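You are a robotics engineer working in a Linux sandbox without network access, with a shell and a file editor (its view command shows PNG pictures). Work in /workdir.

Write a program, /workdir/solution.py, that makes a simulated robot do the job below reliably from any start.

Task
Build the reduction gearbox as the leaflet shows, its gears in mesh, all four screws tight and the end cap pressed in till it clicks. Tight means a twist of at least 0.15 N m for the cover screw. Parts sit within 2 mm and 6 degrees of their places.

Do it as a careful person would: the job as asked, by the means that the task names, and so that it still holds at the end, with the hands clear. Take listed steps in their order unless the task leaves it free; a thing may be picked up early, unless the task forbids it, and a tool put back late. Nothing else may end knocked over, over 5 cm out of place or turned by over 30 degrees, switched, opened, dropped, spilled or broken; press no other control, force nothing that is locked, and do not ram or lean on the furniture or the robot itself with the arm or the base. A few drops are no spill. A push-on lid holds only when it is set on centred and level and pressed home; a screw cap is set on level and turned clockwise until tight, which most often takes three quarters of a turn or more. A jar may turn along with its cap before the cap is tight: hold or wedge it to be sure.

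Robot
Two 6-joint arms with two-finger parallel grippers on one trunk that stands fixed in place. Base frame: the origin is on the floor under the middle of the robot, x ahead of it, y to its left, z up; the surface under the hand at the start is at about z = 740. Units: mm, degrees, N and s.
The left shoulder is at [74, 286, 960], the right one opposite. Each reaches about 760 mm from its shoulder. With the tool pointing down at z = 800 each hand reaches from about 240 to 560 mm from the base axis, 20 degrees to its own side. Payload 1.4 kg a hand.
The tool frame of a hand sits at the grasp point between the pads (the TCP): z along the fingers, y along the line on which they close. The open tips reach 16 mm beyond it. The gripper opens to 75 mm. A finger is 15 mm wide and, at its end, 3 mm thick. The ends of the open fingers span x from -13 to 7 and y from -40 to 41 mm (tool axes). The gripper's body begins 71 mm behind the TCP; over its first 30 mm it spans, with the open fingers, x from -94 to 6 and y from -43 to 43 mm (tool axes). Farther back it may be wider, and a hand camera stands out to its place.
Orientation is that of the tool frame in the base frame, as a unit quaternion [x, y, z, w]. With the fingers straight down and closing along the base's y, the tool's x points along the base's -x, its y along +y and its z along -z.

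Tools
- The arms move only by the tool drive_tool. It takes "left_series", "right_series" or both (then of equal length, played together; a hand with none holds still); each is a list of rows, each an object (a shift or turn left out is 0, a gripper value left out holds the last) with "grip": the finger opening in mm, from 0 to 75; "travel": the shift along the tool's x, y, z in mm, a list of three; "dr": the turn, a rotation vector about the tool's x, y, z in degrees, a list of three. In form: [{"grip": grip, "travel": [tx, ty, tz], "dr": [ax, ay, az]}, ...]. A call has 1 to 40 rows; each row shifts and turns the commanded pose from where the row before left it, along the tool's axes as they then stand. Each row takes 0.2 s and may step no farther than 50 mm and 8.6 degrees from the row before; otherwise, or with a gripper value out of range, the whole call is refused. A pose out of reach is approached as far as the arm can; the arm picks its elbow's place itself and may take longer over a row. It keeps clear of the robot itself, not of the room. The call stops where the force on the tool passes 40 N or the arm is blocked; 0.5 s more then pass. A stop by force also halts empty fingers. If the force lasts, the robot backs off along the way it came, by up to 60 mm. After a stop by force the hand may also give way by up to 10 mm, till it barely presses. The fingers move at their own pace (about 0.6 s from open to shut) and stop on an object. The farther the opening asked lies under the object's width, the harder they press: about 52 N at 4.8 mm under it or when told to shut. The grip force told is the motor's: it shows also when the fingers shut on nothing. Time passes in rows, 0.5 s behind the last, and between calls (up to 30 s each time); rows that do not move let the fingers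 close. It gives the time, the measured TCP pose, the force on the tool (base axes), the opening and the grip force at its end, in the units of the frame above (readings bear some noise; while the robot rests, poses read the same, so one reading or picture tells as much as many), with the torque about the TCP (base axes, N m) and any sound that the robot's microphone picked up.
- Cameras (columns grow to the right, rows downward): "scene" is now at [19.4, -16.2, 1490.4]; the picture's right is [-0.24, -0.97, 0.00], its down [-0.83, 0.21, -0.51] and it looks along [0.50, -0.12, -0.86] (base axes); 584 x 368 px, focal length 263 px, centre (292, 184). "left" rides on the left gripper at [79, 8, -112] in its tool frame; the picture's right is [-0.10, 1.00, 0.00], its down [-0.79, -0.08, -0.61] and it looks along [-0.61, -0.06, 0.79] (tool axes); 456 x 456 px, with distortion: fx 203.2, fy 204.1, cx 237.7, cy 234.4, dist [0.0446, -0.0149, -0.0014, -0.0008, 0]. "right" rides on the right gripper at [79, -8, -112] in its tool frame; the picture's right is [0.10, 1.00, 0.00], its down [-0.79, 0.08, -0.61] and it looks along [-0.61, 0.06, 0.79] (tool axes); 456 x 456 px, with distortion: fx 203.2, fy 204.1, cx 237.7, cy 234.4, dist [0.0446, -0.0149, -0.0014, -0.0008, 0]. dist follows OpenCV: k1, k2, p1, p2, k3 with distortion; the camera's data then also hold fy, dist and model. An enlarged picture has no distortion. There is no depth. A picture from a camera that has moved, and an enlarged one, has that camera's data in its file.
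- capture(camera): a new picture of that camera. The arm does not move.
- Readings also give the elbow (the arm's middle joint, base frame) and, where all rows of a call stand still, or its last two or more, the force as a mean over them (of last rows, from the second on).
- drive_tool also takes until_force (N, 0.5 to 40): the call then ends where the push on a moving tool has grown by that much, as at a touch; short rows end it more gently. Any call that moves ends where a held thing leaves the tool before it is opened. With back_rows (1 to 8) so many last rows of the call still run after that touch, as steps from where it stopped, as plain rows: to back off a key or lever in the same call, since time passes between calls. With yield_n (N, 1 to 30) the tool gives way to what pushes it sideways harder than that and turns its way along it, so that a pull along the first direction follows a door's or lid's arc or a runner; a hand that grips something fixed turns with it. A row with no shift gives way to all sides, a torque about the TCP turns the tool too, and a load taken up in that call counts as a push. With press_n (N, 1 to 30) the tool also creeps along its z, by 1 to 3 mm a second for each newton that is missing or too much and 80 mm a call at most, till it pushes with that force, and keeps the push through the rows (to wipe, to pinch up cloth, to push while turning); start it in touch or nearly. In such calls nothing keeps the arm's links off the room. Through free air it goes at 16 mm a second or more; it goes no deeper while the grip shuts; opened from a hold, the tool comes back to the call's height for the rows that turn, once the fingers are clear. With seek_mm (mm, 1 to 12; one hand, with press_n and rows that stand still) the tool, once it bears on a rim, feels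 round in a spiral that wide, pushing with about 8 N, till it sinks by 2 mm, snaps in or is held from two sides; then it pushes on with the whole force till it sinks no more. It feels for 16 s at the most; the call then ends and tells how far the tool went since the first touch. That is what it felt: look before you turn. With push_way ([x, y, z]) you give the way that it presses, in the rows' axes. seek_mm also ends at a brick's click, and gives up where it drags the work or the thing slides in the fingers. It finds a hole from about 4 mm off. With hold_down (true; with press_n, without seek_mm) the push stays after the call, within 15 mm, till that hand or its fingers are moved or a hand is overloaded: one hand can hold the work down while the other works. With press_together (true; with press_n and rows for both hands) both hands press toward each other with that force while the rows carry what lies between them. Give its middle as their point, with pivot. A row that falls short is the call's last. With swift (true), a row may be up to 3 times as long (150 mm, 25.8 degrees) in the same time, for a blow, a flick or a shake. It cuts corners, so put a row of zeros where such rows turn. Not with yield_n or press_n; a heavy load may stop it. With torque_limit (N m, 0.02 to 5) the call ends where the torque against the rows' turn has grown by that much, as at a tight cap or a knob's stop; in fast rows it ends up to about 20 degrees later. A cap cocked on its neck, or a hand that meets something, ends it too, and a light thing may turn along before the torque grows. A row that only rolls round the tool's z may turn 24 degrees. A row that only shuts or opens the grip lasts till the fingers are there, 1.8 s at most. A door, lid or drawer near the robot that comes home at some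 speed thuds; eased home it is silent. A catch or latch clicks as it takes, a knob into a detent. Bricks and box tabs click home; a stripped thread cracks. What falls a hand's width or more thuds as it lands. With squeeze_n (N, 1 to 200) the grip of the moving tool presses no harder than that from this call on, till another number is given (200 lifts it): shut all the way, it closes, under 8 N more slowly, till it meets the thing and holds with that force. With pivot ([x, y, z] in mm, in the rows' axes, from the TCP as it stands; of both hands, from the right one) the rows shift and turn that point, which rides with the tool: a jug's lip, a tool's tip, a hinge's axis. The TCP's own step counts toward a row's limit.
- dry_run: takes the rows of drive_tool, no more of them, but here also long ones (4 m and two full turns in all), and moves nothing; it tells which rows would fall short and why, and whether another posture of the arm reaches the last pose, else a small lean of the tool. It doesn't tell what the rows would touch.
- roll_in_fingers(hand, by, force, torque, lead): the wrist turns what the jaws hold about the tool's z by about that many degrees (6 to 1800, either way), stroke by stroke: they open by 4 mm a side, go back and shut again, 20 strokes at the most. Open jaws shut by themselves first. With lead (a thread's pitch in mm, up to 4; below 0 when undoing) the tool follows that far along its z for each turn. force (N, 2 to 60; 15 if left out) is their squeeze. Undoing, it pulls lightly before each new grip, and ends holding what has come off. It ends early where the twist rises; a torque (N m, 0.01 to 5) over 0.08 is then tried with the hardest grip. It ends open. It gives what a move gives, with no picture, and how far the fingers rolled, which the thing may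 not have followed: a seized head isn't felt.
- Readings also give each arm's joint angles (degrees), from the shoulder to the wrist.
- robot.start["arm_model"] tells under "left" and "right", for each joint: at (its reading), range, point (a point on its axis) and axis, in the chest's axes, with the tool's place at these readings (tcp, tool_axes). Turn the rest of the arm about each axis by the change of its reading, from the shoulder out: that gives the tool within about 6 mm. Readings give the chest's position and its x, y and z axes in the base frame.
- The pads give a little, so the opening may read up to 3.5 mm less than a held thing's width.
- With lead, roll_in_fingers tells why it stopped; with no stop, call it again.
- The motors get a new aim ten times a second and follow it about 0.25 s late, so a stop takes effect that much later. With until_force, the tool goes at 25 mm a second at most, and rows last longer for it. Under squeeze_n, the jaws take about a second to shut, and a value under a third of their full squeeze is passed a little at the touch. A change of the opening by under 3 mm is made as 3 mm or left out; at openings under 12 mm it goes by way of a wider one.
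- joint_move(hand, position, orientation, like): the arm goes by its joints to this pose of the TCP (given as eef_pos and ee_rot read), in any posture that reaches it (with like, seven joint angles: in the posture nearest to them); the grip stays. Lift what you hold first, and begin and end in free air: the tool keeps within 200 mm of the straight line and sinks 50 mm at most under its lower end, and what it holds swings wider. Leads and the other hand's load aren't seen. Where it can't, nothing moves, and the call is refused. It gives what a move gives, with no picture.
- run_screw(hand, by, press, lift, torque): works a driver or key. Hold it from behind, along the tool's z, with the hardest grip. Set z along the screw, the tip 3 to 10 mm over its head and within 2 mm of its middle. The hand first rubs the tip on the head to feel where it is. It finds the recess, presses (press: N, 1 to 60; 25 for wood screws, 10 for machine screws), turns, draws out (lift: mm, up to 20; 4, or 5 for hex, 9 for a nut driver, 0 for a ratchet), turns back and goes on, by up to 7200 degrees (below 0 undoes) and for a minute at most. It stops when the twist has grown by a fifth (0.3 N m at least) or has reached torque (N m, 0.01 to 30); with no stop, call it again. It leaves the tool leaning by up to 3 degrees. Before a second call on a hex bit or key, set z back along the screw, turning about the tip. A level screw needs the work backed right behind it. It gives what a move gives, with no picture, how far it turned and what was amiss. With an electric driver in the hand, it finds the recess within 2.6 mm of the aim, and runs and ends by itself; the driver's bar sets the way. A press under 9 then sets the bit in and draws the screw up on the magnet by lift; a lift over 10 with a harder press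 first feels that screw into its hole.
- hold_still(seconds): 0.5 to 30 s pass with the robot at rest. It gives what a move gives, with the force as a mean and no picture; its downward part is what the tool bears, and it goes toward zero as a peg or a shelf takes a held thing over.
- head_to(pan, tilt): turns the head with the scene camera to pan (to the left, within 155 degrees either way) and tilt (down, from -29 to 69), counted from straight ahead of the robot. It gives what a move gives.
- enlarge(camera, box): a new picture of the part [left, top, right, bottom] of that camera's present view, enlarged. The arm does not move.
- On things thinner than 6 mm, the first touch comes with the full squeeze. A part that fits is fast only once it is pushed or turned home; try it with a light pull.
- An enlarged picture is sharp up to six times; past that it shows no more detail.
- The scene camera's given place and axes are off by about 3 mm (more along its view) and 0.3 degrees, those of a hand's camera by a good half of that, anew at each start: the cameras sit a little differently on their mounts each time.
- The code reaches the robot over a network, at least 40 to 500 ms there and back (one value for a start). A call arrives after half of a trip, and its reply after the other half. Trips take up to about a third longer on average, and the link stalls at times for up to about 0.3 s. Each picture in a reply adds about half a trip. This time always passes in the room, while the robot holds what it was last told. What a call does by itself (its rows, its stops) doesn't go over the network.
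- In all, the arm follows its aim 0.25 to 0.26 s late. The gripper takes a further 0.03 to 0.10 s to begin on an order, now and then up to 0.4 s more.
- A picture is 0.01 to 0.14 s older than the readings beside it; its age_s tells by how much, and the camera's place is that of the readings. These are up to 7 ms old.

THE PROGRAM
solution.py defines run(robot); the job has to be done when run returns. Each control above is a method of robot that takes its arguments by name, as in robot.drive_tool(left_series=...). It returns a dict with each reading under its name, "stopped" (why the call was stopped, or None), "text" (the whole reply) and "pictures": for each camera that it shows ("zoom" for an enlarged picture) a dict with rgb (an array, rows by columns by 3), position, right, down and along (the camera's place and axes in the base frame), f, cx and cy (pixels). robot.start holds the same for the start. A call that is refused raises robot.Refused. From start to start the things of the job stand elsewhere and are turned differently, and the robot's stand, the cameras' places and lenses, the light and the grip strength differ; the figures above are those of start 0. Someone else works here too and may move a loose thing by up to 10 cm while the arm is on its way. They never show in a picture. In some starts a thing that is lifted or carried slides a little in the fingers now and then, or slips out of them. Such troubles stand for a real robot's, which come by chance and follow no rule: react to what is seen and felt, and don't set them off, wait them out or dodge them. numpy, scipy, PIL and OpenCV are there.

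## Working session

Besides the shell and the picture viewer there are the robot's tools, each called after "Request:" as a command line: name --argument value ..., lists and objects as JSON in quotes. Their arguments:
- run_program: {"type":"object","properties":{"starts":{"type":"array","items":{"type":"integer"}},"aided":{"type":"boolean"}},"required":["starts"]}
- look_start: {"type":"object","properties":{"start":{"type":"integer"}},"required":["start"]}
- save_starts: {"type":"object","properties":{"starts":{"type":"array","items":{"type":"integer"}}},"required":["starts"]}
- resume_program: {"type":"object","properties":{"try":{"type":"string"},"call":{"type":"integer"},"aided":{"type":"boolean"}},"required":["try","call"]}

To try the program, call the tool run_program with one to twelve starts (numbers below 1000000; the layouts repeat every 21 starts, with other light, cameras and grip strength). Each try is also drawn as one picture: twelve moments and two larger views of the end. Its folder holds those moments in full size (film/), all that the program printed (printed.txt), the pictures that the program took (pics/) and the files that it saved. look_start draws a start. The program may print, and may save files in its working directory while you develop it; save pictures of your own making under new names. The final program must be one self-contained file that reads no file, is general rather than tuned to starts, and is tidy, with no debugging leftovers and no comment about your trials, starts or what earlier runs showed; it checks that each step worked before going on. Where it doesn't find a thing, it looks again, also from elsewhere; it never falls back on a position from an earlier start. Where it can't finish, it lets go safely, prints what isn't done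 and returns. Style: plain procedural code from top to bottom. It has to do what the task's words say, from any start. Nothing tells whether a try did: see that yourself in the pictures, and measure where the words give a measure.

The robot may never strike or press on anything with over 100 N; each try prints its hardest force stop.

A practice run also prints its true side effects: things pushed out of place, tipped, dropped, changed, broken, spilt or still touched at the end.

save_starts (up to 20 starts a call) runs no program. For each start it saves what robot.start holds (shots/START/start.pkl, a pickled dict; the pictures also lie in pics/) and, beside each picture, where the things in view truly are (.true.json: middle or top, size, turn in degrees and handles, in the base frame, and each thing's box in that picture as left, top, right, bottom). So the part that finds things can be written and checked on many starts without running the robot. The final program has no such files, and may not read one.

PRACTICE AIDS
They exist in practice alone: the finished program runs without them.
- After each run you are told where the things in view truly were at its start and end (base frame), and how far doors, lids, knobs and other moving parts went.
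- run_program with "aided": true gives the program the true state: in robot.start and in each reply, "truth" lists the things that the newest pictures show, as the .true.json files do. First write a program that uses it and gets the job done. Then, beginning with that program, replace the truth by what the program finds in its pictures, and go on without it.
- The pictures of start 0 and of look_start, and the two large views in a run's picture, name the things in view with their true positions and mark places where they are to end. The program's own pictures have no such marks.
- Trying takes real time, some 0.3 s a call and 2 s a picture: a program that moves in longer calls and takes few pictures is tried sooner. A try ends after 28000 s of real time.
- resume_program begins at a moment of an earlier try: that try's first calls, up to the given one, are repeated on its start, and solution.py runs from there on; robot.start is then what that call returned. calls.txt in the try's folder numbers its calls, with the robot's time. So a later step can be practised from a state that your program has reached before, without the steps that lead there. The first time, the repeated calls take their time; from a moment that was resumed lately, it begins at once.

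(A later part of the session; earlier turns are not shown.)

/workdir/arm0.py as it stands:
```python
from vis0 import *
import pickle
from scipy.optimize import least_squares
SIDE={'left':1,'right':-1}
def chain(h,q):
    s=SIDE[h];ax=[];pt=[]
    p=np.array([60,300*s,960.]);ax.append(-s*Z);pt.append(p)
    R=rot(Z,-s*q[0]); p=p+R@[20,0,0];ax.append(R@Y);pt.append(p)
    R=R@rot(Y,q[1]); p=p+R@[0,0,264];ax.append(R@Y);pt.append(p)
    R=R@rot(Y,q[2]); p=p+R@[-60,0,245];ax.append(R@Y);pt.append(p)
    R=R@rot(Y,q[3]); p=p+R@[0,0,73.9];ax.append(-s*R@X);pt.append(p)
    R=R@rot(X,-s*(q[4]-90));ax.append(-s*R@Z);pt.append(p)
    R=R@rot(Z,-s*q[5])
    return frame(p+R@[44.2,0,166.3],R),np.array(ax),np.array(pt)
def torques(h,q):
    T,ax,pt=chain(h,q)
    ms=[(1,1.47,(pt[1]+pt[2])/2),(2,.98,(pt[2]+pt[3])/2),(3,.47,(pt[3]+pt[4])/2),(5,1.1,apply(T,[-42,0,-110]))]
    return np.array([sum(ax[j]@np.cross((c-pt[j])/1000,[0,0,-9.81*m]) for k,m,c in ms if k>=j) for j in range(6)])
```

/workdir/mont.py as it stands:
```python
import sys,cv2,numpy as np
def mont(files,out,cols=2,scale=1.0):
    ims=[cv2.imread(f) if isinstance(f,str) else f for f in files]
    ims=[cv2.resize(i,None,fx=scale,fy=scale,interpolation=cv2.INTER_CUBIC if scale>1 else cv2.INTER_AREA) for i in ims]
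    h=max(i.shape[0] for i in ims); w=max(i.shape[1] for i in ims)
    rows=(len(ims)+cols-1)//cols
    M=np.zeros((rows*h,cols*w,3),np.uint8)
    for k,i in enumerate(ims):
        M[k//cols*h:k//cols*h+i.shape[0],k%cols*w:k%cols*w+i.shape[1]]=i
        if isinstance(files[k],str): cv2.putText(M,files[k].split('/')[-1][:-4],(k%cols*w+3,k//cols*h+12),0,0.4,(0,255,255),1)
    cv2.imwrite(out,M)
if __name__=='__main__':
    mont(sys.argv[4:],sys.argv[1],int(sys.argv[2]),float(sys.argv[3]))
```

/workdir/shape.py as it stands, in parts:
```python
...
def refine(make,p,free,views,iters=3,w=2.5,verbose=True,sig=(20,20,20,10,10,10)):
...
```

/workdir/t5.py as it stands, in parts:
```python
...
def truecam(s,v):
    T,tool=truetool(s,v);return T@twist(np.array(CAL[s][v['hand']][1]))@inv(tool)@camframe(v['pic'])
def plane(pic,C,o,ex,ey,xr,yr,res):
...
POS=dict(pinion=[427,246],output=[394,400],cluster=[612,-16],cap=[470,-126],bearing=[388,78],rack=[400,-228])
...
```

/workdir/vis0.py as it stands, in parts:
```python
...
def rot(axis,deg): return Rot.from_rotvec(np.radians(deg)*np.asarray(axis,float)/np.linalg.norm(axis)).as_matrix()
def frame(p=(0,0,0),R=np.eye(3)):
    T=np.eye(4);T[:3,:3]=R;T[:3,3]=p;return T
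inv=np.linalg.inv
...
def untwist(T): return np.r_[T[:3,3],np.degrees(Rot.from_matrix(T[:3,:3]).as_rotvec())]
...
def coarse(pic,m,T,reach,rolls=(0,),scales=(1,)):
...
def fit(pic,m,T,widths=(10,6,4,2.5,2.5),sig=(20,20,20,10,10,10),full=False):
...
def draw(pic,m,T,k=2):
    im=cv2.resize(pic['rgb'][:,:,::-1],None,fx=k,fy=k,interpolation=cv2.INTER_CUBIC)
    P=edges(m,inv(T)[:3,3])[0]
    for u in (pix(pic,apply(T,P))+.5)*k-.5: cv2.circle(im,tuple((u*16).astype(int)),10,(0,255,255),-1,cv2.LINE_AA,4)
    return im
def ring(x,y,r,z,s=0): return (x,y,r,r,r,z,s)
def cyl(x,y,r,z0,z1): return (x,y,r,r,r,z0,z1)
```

View /workdir/v/a.png

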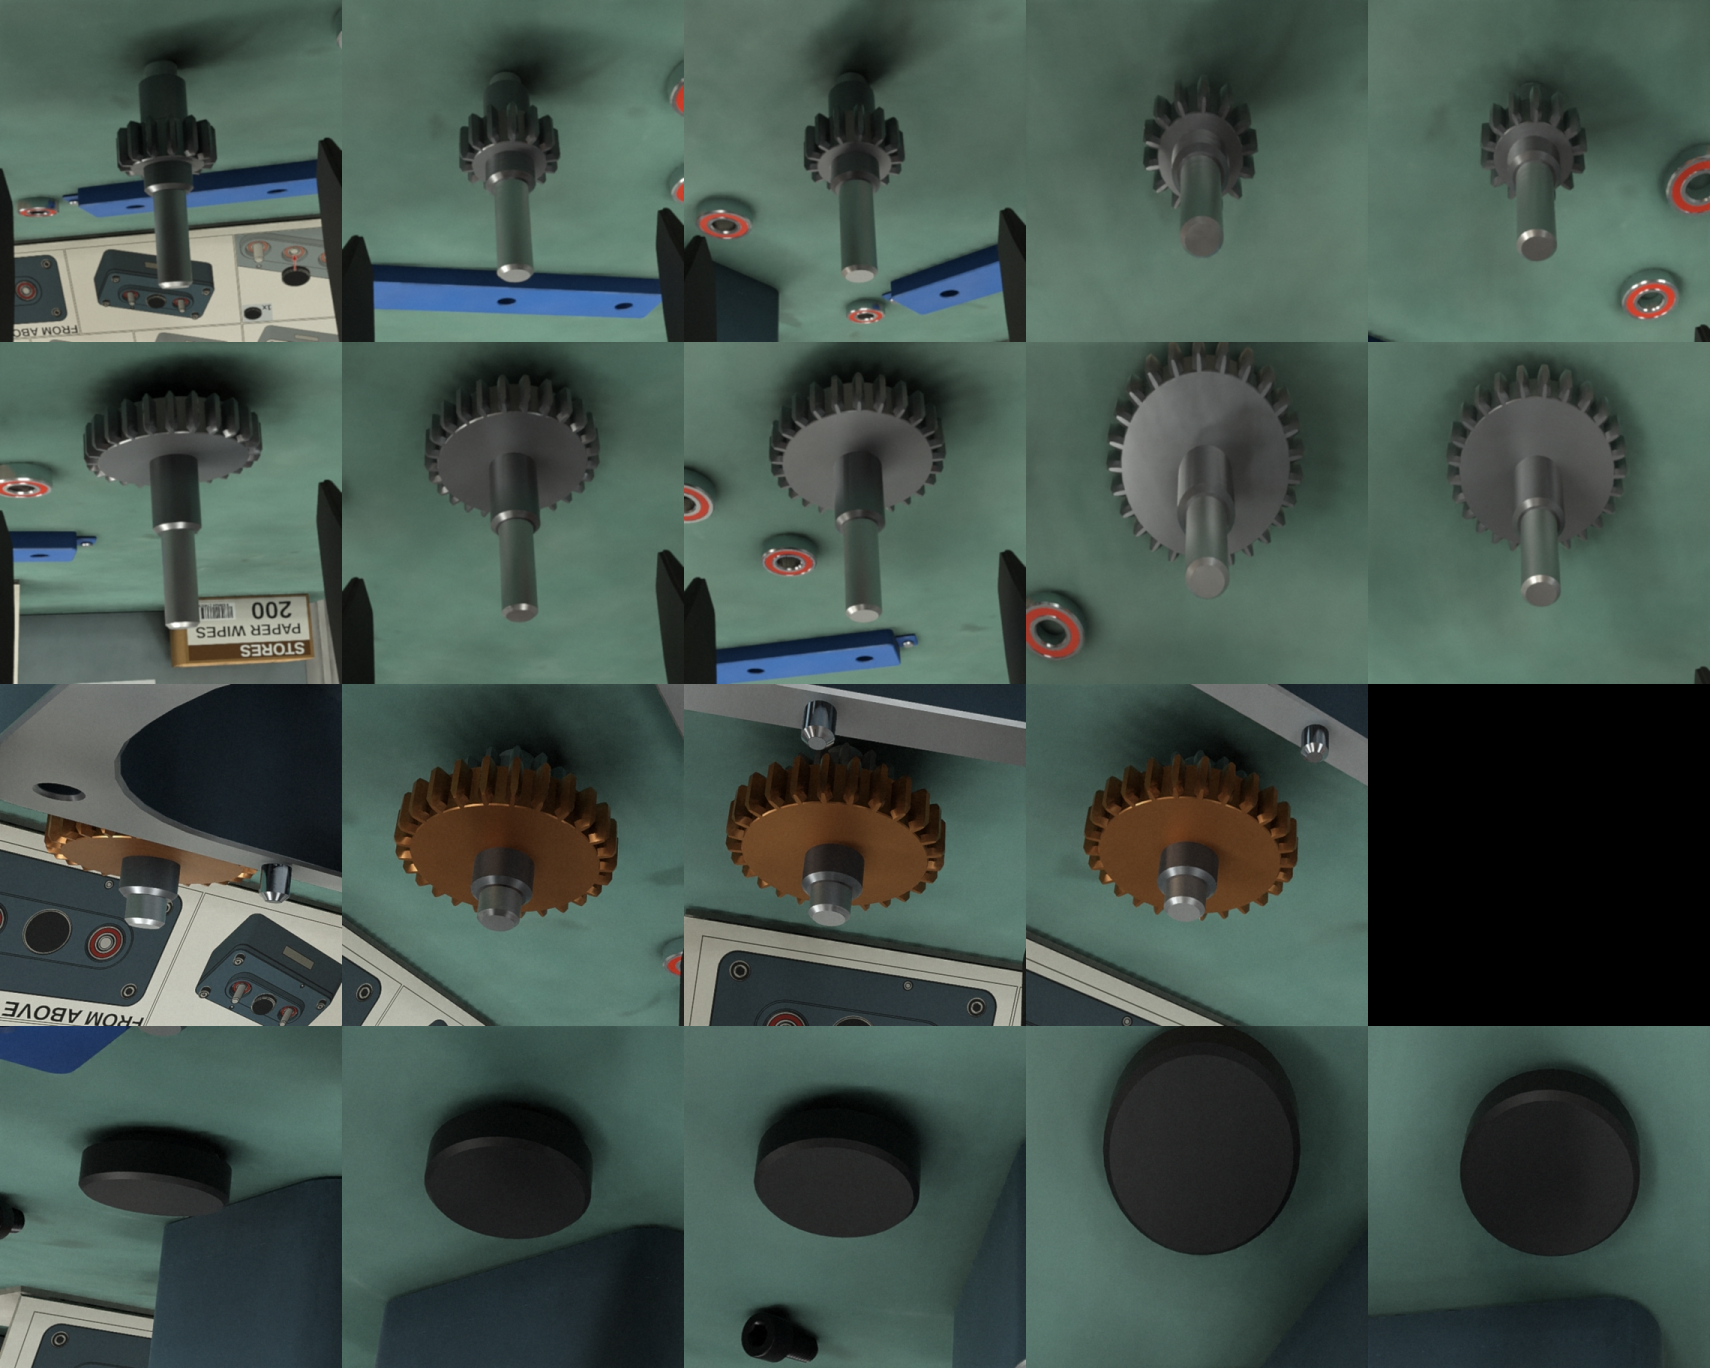

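View /workdir/v/b.png

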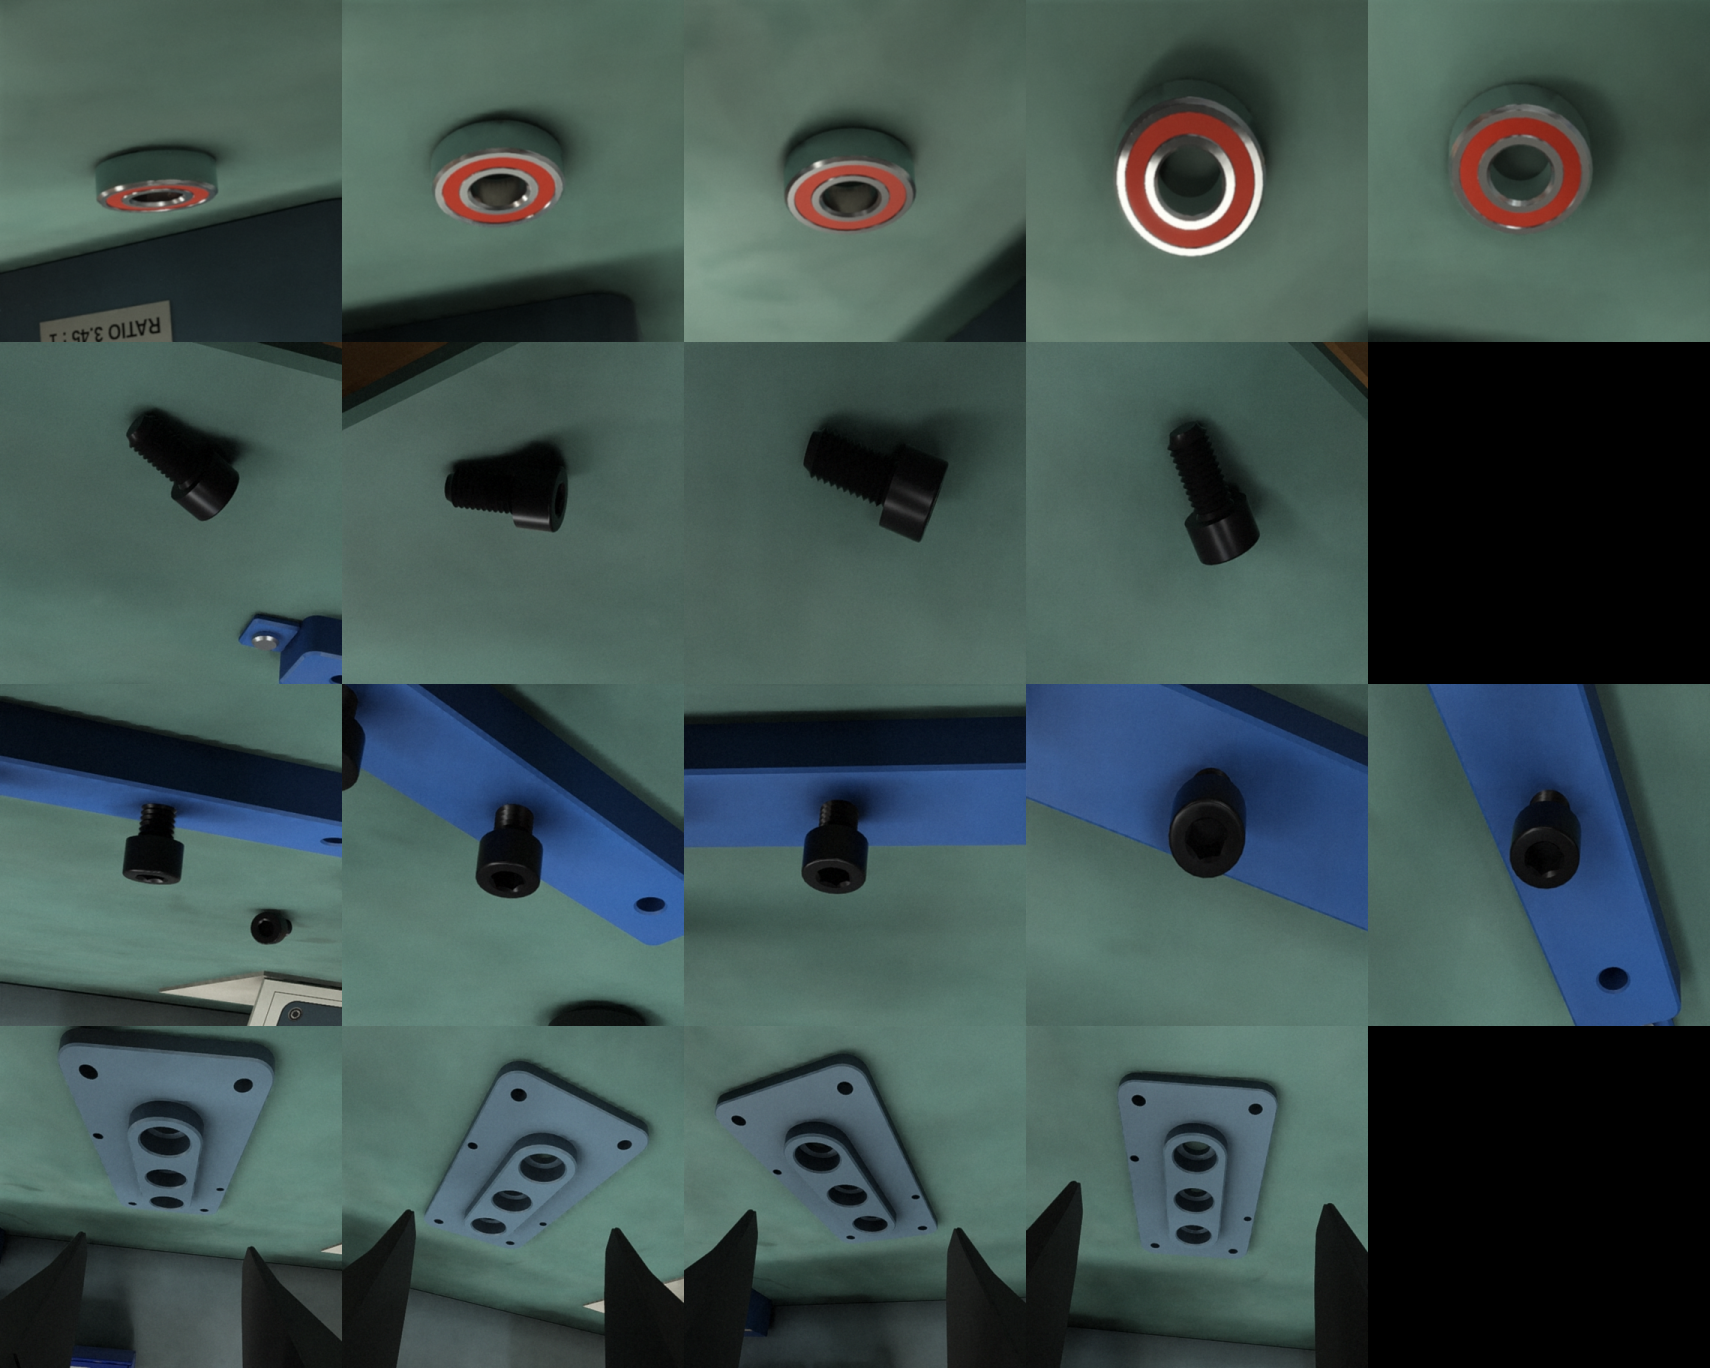

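View /workdir/v/c.png

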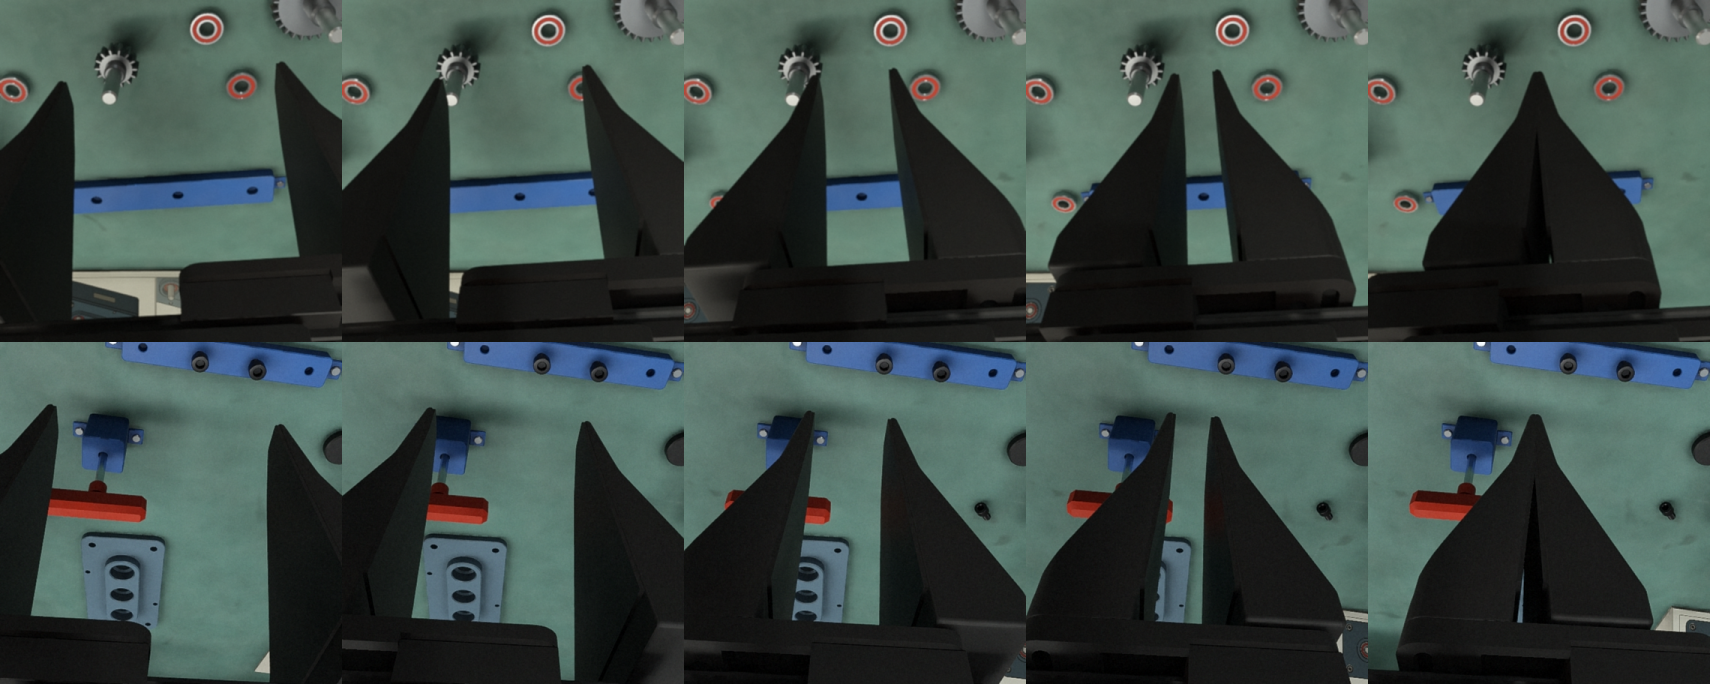

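View /workdir/start0/pics/000_scene.png

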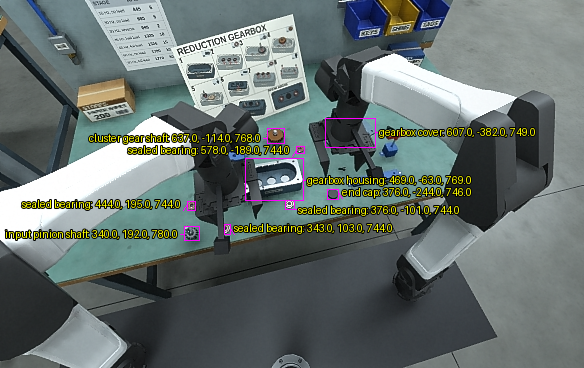

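```bash
cd /workdir; cat > t7.py <<'E'
from t5 import *
from shape import refine
D={s:pickle.load(open('runs/009_start%d/parts.pkl'%s,'rb')) for s in (44,23)}
out=[]
for z in (748,758):
  for k in (0,3):
    v=D[44]['cover'][k];C=truecam(44,v);R=rot(Z,-176)
    out.append(plane(v['pic'],C,[719,-311,z],R@X,R@Y,(-105,105),(-58,58),.25))
mont(out,'v/a.png',2,1)
E
python t7.py; cat t4.py | head -40; ls pics | head
```

```text
from t1 import *
views=[]
for s in (23,44,24):
    d=pickle.load(open('fits%d.pkl'%s,'rb'))
    views+=[[v['pic'],v['T']] for v in d['views'] if v['qual']>.8]
views.sort(key=lambda v:np.linalg.norm(v[1][:3,3]))
p.update(ix=82,ir=34.3,hr=3.3);p['or']=13.1
m=housing(p);m['edges']=m['edges'][:2]+m['edges'][3:7]
out=[]
for pic,T in views[4:40:6]:
    T,q=fit(pic,m,T)
    eye=inv(T)[:3,3];u=(eye-[0,0,5])[:2];u/=np.linalg.norm(u);w=np.array([-u[1],u[0]])
    g=np.arange(-22,22,.1);P=np.zeros((440,440,3));P[...,:2]=g[::-1,None,None]*u-g[None,:,None]*w;P[...,2]=5
    im=sample(pic['rgb'],pix(pic,apply(T,P)))[:,:,::-1].copy()
    for k in range(-20,21,5): cv2.line(im,(215,220-k*10),(225,220-k*10),(0,255,255));cv2.line(im,(220-k*10,215),(220-k*10,225),(0,255,255))
    cv2.putText(im,'tan %.2f'%(np.linalg.norm(eye[:2])/(eye[2]-5)),(5,20),0,.6,(0,255,255))
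    out.append(im)
mont(out,'v/a.png',3,1)
```

View /workdir/v/a.png

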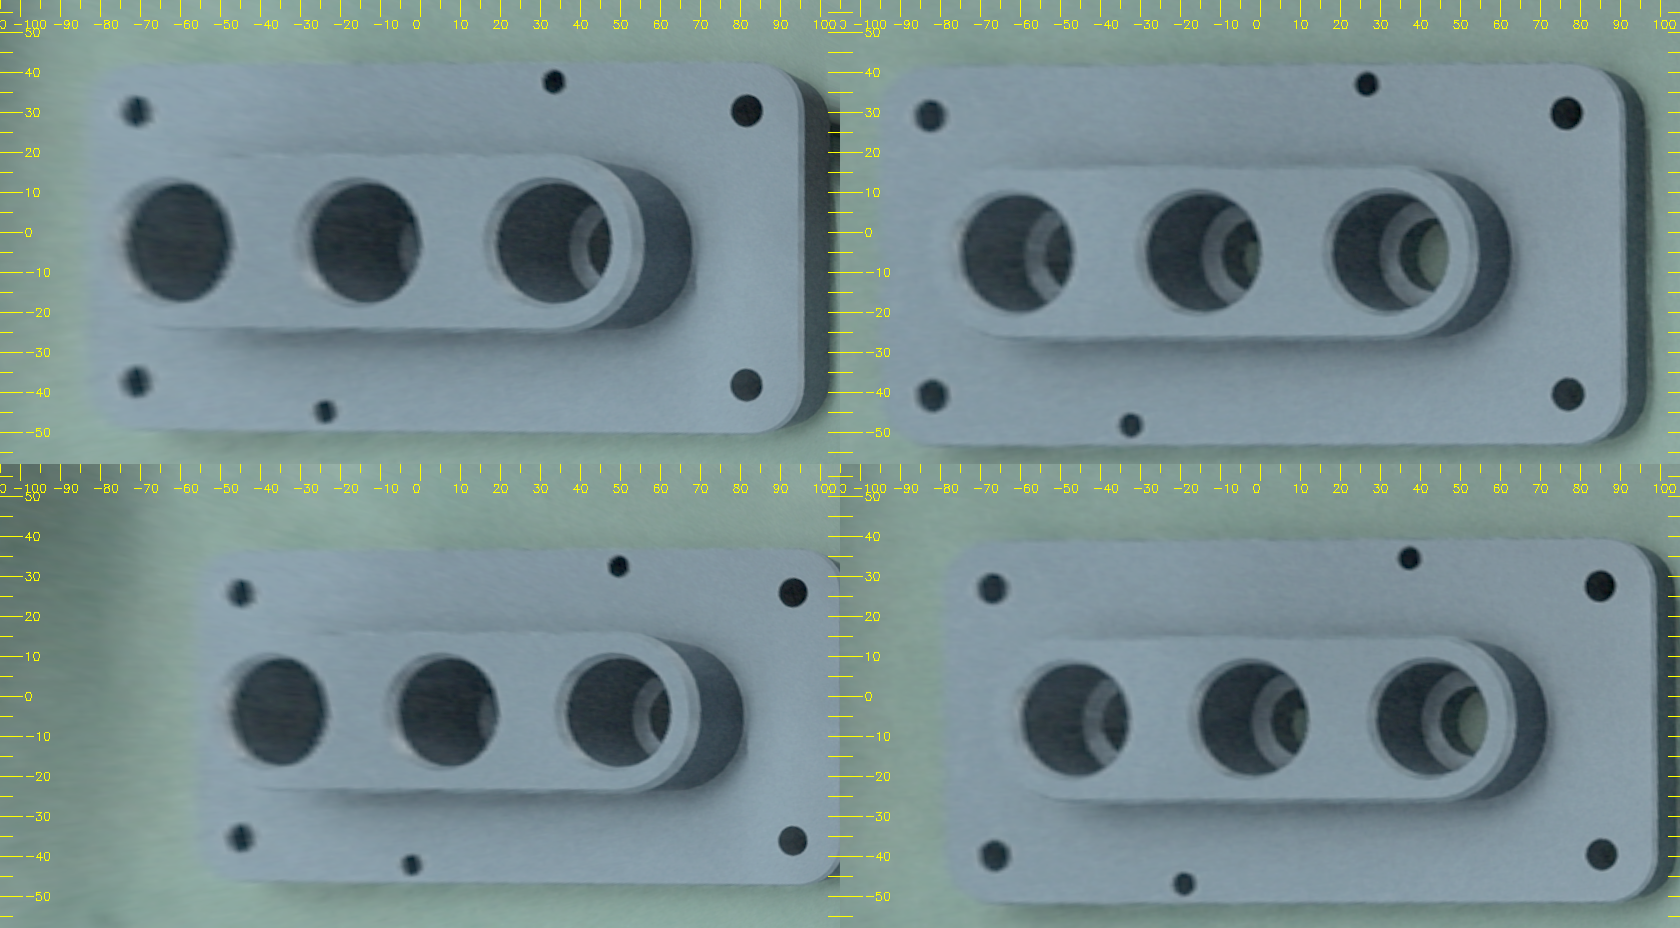

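```bash
cd /workdir; cat > t7.py <<'E'
from t5 import *
from shape import refine
D={s:pickle.load(open('runs/009_start%d/parts.pkl'%s,'rb')) for s in (44,23)}
p=dict(t=8,h=18,ox=93.5,oy=47.5,orr=12.5,br=20,hr=4.3,dr=3.2,pr=14.5,pz=16.5,cr=15.8,fz=6,tr=9,b0=21)
def cover(p):
    t,h=p['t'],p['h']
    E=[(0,0,p['ox'],p['oy'],p['orr'],t,0),(0,0,94,48,13,0,0),(0,0,45+p['br'],p['br'],p['br'],h,0),(0,0,45+p['b0'],p['b0'],p['b0'],t,0)]
    E+=[ring(80*a,35*b,p['hr'],t,-1) for a in (1,-1) for b in (1,-1)]+[ring(30*a,42.5*a,p['dr'],t,-1) for a in (1,-1)]
    for x in (-45,0,45): E+=[ring(x,0,p['pr'],p['pz'],-1),ring(x,0,p['cr'],h,0),ring(x,0,p['pr'],p['fz'],1),ring(x,0,p['tr'],p['fz'],-1)]
    return dict(edges=E,solids=[(0,0,94,48,13,0,t),(0,0,45+p['b0'],p['b0'],p['b0'],0,h)],cuts=[cyl(x,0,p['pr'],p['fz'],30) for x in (-45,0,45)]+[cyl(x,0,p['cr'],p['pz'],30) for x in (-45,0,45)]+[cyl(x,0,p['tr'],-5,30) for x in (-45,0,45)],step=1.5)
views=[]
for s in D:
  for v in D[s]['cover']:
    C=truecam(s,v);T=inv(C)@frame([719,-311,740],rot(Z,-176));m=cover(p)
    m2=dict(m,edges=[e for i,e in enumerate(m['edges']) if i in (0,4,5,6,7,8,9,10,14,18)])
    T=coarse(v['pic'],m2,T,30,(-2,0,2),(.96,1,1.04));T,q=fit(v['pic'],m2,T);T,q=fit(v['pic'],m,T,(4,3,2.5));print(q,untwist(C@T).round(1))
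    views.append([v['pic'],T])
refine(cover,p,list(p.keys()-{'t'}),views,4,w=2)
mont([draw(a,cover(p),b) for a,b in views[:4]],'v/a.png',2,.9)
E
python t7.py
```

```text
0.6385224274406333 [ 7.189e+02 -3.078e+02  7.371e+02 -3.000e-01 -3.000e-01 -1.762e+02]
0.6818510484454086 [ 7.190e+02 -3.071e+02  7.407e+02 -6.000e-01 -7.000e-01 -1.758e+02]
0.7210982658959537 [ 7.197e+02 -3.068e+02  7.397e+02 -3.000e-01  4.000e-01 -1.759e+02]
0.6872525732383215 [ 7.213e+02 -3.053e+02  7.397e+02  4.000e-01 -3.000e-01 -1.758e+02]
0.702276707530648 [ 7.198e+02 -3.073e+02  7.369e+02 -3.000e-01 -4.000e-01 -1.761e+02]
0.718705035971223 [ 7.195e+02 -3.054e+02  7.406e+02 -6.000e-01 -8.000e-01 -1.755e+02]
0.700218818380744 [ 7.186e+02 -3.057e+02  7.412e+02 -9.000e-01  1.000e-01 -1.763e+02]
0.7022961203483769 [ 7.214e+02 -3.038e+02  7.391e+02  3.000e-01 -1.000e-01 -1.756e+02]
q 0.69 {'fz': 6.28, 'tr': 9.22, 'h': 18.19, 'hr': 4.18, 'cr': 15.54, 'dr': 3.13, 'oy': 47.42, 'ox': 93.59, 'orr': 12.52, 'pz': 16.83, 'br': 19.94, 'b0': 20.9, 'pr': 14.31}
q 0.77 {'fz': 6.41, 'tr': 9.26, 'h': 18.31, 'hr': 4.09, 'cr': 15.33, 'dr': 3.09, 'oy': 47.35, 'ox': 93.73, 'orr': 12.57, 'pz': 17.02, 'br': 19.9, 'b0': 20.85, 'pr': 14.19}
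q 0.84 {'fz': 6.42, 'tr': 9.25, 'h': 18.32, 'hr': 4.06, 'cr': 15.21, 'dr': 3.06, 'oy': 47.36, 'ox': 93.91, 'orr': 12.68, 'pz': 17.09, 'br': 19.89, 'b0': 20.85, 'pr': 14.13}
q 0.85 {'fz': 6.37, 'tr': 9.24, 'h': 18.3, 'hr': 4.05, 'cr': 15.17, 'dr': 3.02, 'oy': 47.38, 'ox': 94.08, 'orr': 12.77, 'pz': 17.1, 'br': 19.9, 'b0': 20.9, 'pr': 14.11}
```

View /workdir/v/a.png

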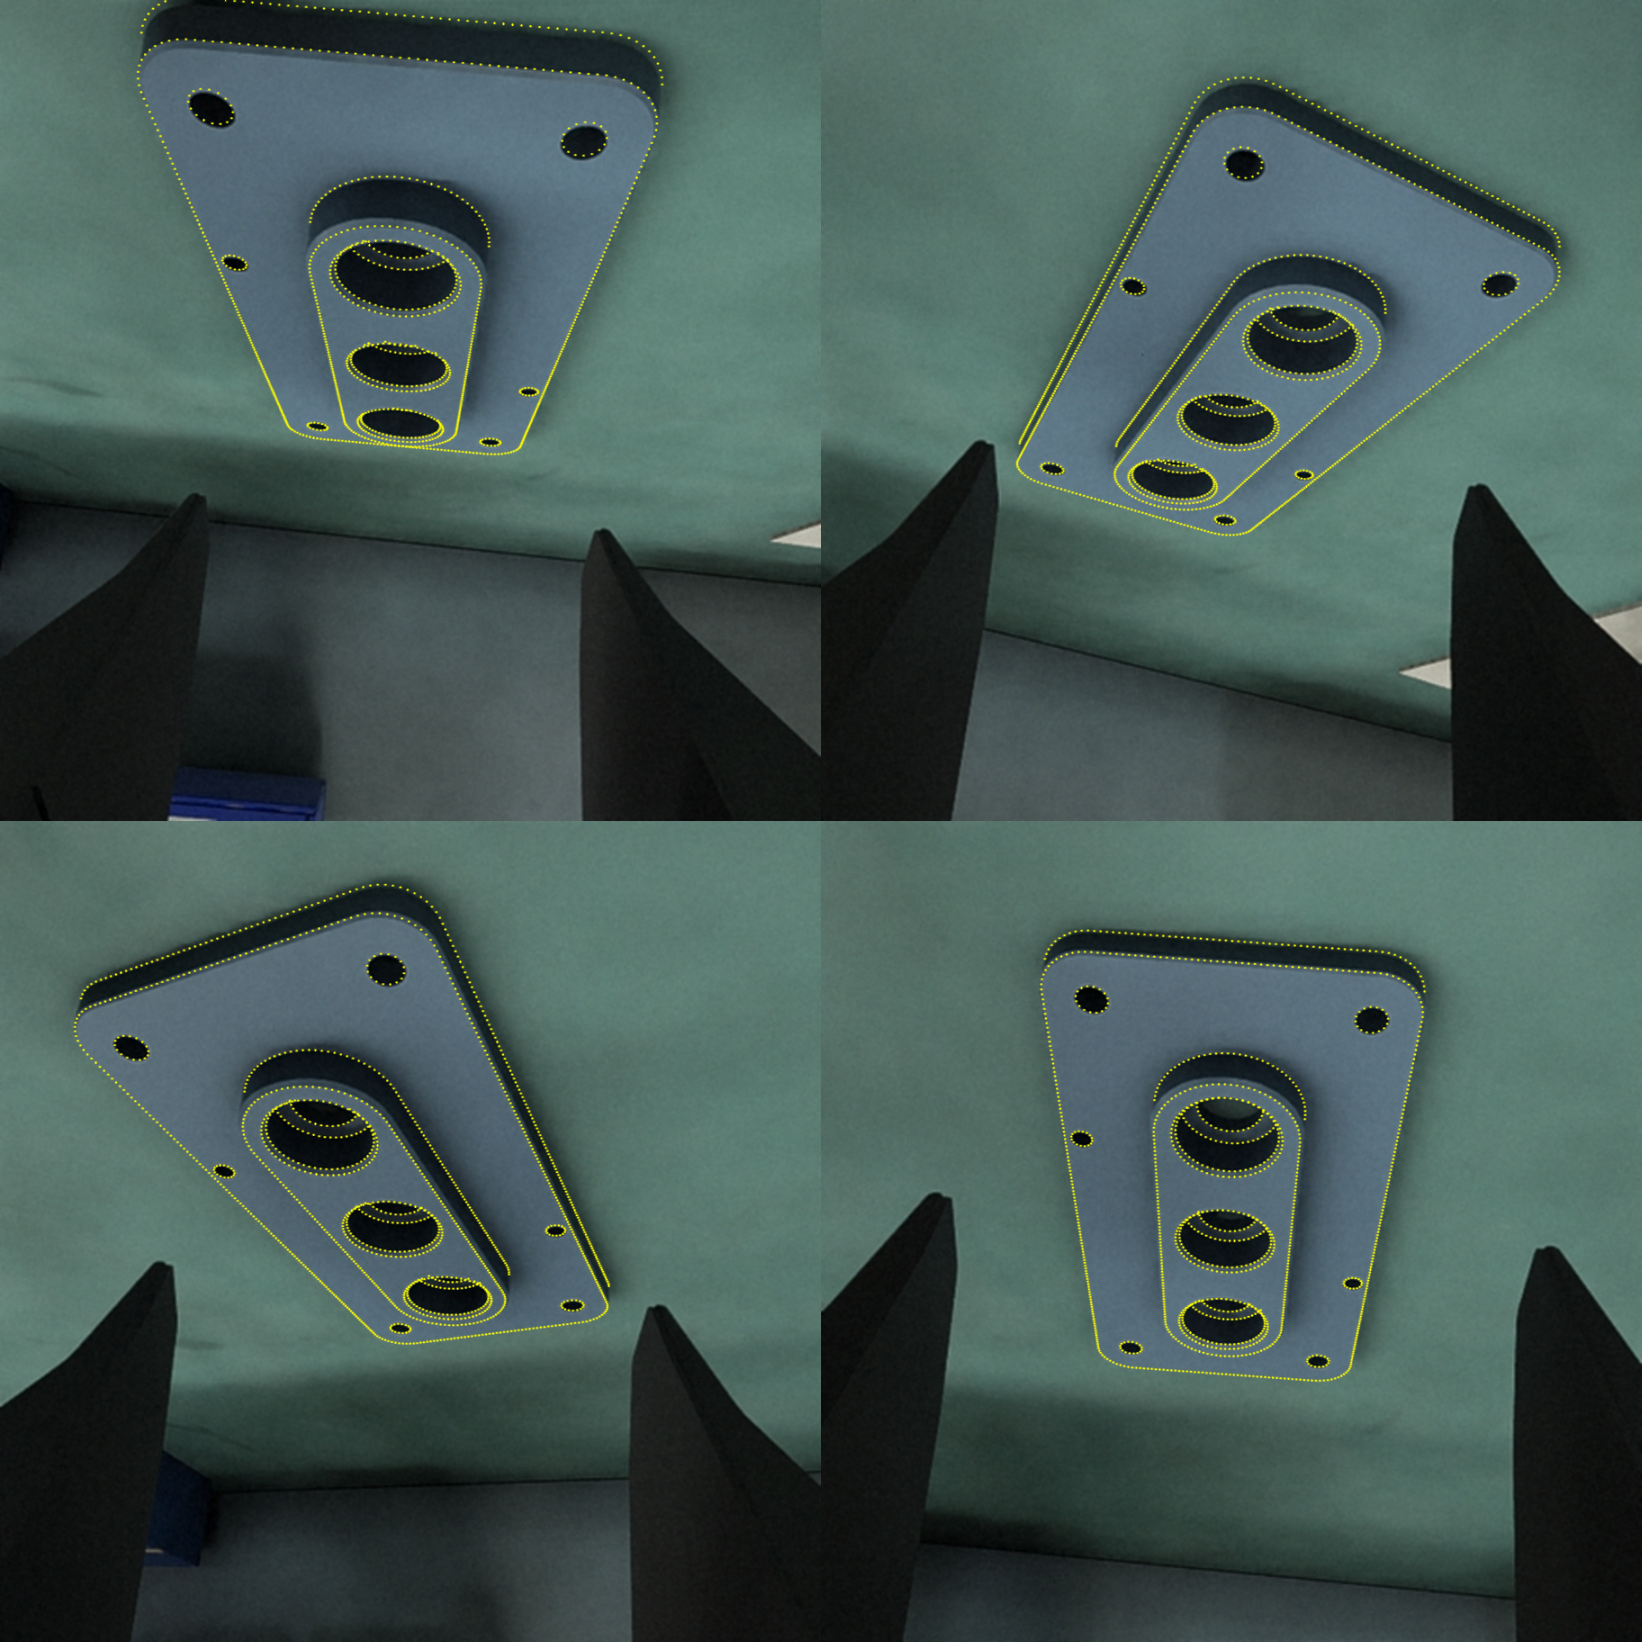

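```bash
cd /workdir; cat > t7.py <<'E'
from t5 import *
from shape import refine
D={s:pickle.load(open('runs/009_start%d/parts.pkl'%s,'rb')) for s in (44,23)}
p=dict(t=7.7,tz=6.7,bz=0.5,h=18,ox=94,oy=48,orr=13,br=21,bt=17,hr=4.1,dr=3.05,pr=14.1,pz=16.8,cr=15.2,fz=6,tr=9.2,b0=21)
def cover(p):
    t,h=p['t'],p['h']
    E=[(0,0,p['ox'],p['oy'],p['orr'],p['tz'],0),(0,0,94,48,13,p['bz'],0),(0,0,45+p['br'],p['br'],p['br'],p['bt'],0),(0,0,45+p['b0'],p['b0'],p['b0'],t,0)]
    E+=[ring(80*a,35*b,p['hr'],t,-1) for a in (1,-1) for b in (1,-1)]+[ring(30*a,42.5*a,p['dr'],t,-1) for a in (1,-1)]
    for x in (-45,0,45): E+=[ring(x,0,p['pr'],p['pz'],-1),ring(x,0,p['cr'],h,0),ring(x,0,p['pr'],p['fz'],1),ring(x,0,p['tr'],p['fz'],-1)]
    return dict(edges=E,solids=[(0,0,94,48,13,0,p['tz']),(0,0,93,47,12,0,t),(0,0,45+p['b0'],p['b0'],p['b0'],0,p['bt']),(0,0,65,20,20,0,h)],cuts=[cyl(x,0,p['pr'],p['fz'],30) for x in (-45,0,45)]+[cyl(x,0,p['cr'],p['pz'],30) for x in (-45,0,45)]+[cyl(x,0,p['tr'],-5,30) for x in (-45,0,45)],step=1.5)
if __name__=='__main__':
  views=[]
  for s in D:
    for v in D[s]['cover']:
      C=truecam(s,v);T=inv(C)@frame([719,-311,740],rot(Z,-176));m=cover(p)
      m2=dict(m,edges=[e for i,e in enumerate(m['edges']) if i in (0,4,5,6,7,8,9,10,14,18)])
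      T=coarse(v['pic'],m2,T,30,(-2,0,2),(.96,1,1.04));T,q=fit(v['pic'],m2,T);T,q=fit(v['pic'],m,T,(4,3,2.5))
      views.append([v['pic'],T])
  refine(cover,p,sorted(p.keys()-{'h'}),views,6,w=2)
E
python t7.py | tail -2
cat > t8.py <<'E'
from t5 import *
from shape import refine
D={s:pickle.load(open('runs/009_start%d/parts.pkl'%s,'rb')) for s in (44,23)}
def bearing(p): return dict(edges=[ring(0,0,p['ri'],p['z']),ring(0,0,p['ro'],p['z']),ring(0,0,14,p['oz']),ring(0,0,p['ir'],p['iz'])],solids=[cyl(0,0,14,0,7)],step=1)
def cap(p): return dict(edges=[ring(0,0,17,p['z1']),ring(0,0,p['r'],12),ring(0,0,17,p['z0'])],solids=[cyl(0,0,17,p['z0'],p['z1']),cyl(0,0,p['r'],0,12)],step=1)
def shaft(p,L,g0,g1,r):
    return dict(edges=[ring(0,0,p['tr'],L),ring(0,0,p['jr'],L-p['c']),ring(0,0,p['sr'],p['sz']),ring(0,0,p['rr'],p['g1'])],rods=[(0,0,p['jr'],49,L-2),(0,0,p['sr'],p['g1']+1,45)],solids=[cyl(0,0,p['tr'],0,L),cyl(0,0,p['jr'],0,L-p['c']),cyl(0,0,p['sr'],8,p['sz']),cyl(0,0,p['rr'],g0,p['g1'])],step=1)
jobs=[('bearing',bearing,dict(ri=8.3,ro=12.3,z=8,oz=7,ir=6,iz=7),['ri','ro','oz','ir','iz'],(5,5,5,.3,.3,.01)),
('cap',cap,dict(z1=11,r=16,z0=4),['z1','r','z0'],(5,5,5,.3,.3,.01)),
('pinion',lambda p:shaft(p,80,24,37,13),dict(tr=4.5,jr=5.9,c=1.5,sr=8.5,sz=46,rr=13,g1=37),['tr','jr','c','sr','sz','rr','g1'],(5,5,1,.3,.3,.01)),
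('output',lambda p:shaft(p,80,8.5,21,26.5),dict(tr=4.5,jr=5.9,c=1.5,sr=8.5,sz=46,rr=26.5,g1=21),['tr','jr','c','sr','sz','rr','g1'],(5,5,1,.3,.3,.01)),
('cluster',lambda p:shaft(p,55.5,24,37,26.5),dict(tr=4.5,jr=5.9,c=1.5,sr=8.5,sz=46,rr=26.5,g1=37),['tr','jr','c','sr','sz','rr','g1'],(5,5,1,.3,.3,.01))]
out=[]
for n,mk,p,free,sig in jobs:
    views=[]
    for s in D:
        for v in D[s][n][1:]:
            C=truecam(s,v);T=inv(C)@frame(POS[n]+[740]);m=mk(p)
            T=coarse(v['pic'],m,T,50);T,q=fit(v['pic'],m,T,sig=sig);print(n,round(q,2),untwist(C@T).round(1).tolist())
            if q>.5:views.append([v['pic'],T])
    refine(mk,p,free,views,4,sig=sig,verbose=False);print(n,{k:float(v) for k,v in p.items()})
    out+=[draw(a,mk(p),b,1) for a,b in (views[0],views[2],views[-1])]
mont(out,'v/a.png',5,.8)
E
python t8.py
```

```text
q 0.91 {'b0': 21.09, 'br': 20.96, 'bt': 16.43, 'bz': 0.34, 'cr': 15.16, 'dr': 2.97, 'fz': 5.99, 'hr': 4.11, 'orr': 12.71, 'ox': 93.75, 'oy': 47.79, 'pr': 14.12, 'pz': 16.79, 't': 7.91, 'tr': 9.26, 'tz': 6.77}
q 0.91 {'b0': 21.1, 'br': 20.96, 'bt': 16.42, 'bz': 0.34, 'cr': 15.17, 'dr': 2.97, 'fz': 5.99, 'hr': 4.11, 'orr': 12.71, 'ox': 93.74, 'oy': 47.79, 'pr': 14.12, 'pz': 16.79, 't': 7.92, 'tr': 9.26, 'tz': 6.75}
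bearing 0.49 [391.9, 79.8, 739.5, 0.3, -0.4, 0.6]
bearing 0.64 [388.2, 75.6, 739.2, -0.1, -0.0, -0.2]
bearing 0.48 [387.1, 80.0, 738.2, 0.6, 0.3, 0.1]
bearing 0.43 [388.0, 81.0, 738.6, 0.6, 0.2, 0.4]
bearing 0.56 [390.3, 77.6, 739.4, -0.0, -0.1, -0.0]
bearing 0.69 [389.2, 77.4, 739.2, 0.1, -0.1, 0.2]
bearing 0.54 [387.9, 79.9, 737.5, 0.7, 0.4, 0.2]
bearing 0.5 [386.5, 80.7, 740.6, 0.5, 0.4, 0.5]
bearing {'ri': 8.421, 'ro': 12.233, 'z': 8.0, 'oz': 6.878, 'ir': 6.095, 'iz': 7.276}
cap 0.63 [469.7, -123.8, 739.8, 0.2, 0.2, 0.4]
cap 0.65 [470.1, -123.8, 739.6, 0.2, 0.1, 0.5]
cap 0.66 [470.0, -122.8, 739.4, 0.7, 0.1, 0.3]
cap 0.62 [470.5, -123.9, 739.9, 0.3, 0.0, -0.0]
cap 0.66 [469.8, -122.2, 739.3, 0.2, 0.2, 0.5]
cap 0.66 [470.8, -123.0, 739.3, 0.4, 0.2, 0.7]
cap 0.72 [470.1, -122.3, 739.9, 0.7, 0.1, 0.4]
cap 0.65 [470.5, -123.0, 739.8, 0.3, 0.1, 0.0]
cap {'z1': 10.775, 'r': 15.797, 'z0': 3.934}
pinion 0.78 [424.7, 250.4, 740.0, 0.4, 0.3, 1.1]
pinion 0.76 [426.3, 248.5, 739.1, 0.5, 0.1, 0.3]
pinion 0.63 [423.6, 251.2, 737.8, 0.9, 0.7, 0.5]
pinion 0.65 [423.8, 250.6, 739.3, 0.6, 0.4, 0.9]
pinion 0.82 [425.3, 251.1, 740.3, 0.4, 0.2, 1.2]
pinion 0.81 [426.3, 248.0, 738.6, 0.6, 0.3, 0.3]
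pinion 0.78 [423.6, 250.5, 737.9, 0.7, 0.7, 0.4]
pinion 0.82 [423.6, 250.7, 739.2, 0.6, 0.6, 0.9]
pinion {'tr': 4.551, 'jr': 5.843, 'c': 1.414, 'sr': 8.586, 'sz': 45.266, 'rr': 13.047, 'g1': 37.033}
output 0.69 [388.3, 404.8, 740.1, 0.6, 0.8, 1.5]
output 0.77 [389.9, 404.9, 740.6, 1.0, 0.2, 0.7]
output 0.76 [388.7, 405.4, 739.1, 1.0, 0.5, 0.7]
output 0.64 [388.0, 405.1, 740.9, 1.1, 0.5, 1.1]
output 0.86 [389.2, 404.6, 741.1, 0.9, 0.3, 1.4]
output 0.83 [389.4, 404.4, 740.4, 0.8, 0.2, 0.7]
output 0.84 [388.8, 405.0, 738.9, 0.8, 0.7, 0.7]
output 0.81 [387.9, 404.6, 740.4, 0.8, 0.7, 1.0]
output {'tr': 4.503, 'jr': 5.797, 'c': 1.376, 'sr': 8.536, 'sz': 45.479, 'rr': 26.507, 'g1': 21.159}
cluster 0.73 [611.1, -12.7, 739.8, 0.2, 0.3, 0.6]
cluster 0.7 [610.9, -13.4, 739.8, 0.1, 0.3, 0.6]
cluster 0.72 [609.5, -10.8, 739.6, 0.2, 0.4, 0.9]
cluster 0.76 [611.4, -12.4, 739.8, 0.1, 0.2, 0.7]
cluster 0.71 [611.2, -12.2, 740.1, 0.1, 0.3, 0.9]
cluster 0.73 [610.3, -10.7, 739.6, 0.2, 0.4, 0.9]
cluster {'tr': 4.479, 'jr': 5.818, 'c': 1.331, 'sr': 8.518, 'sz': 45.735, 'rr': 26.496, 'g1': 36.597}
```

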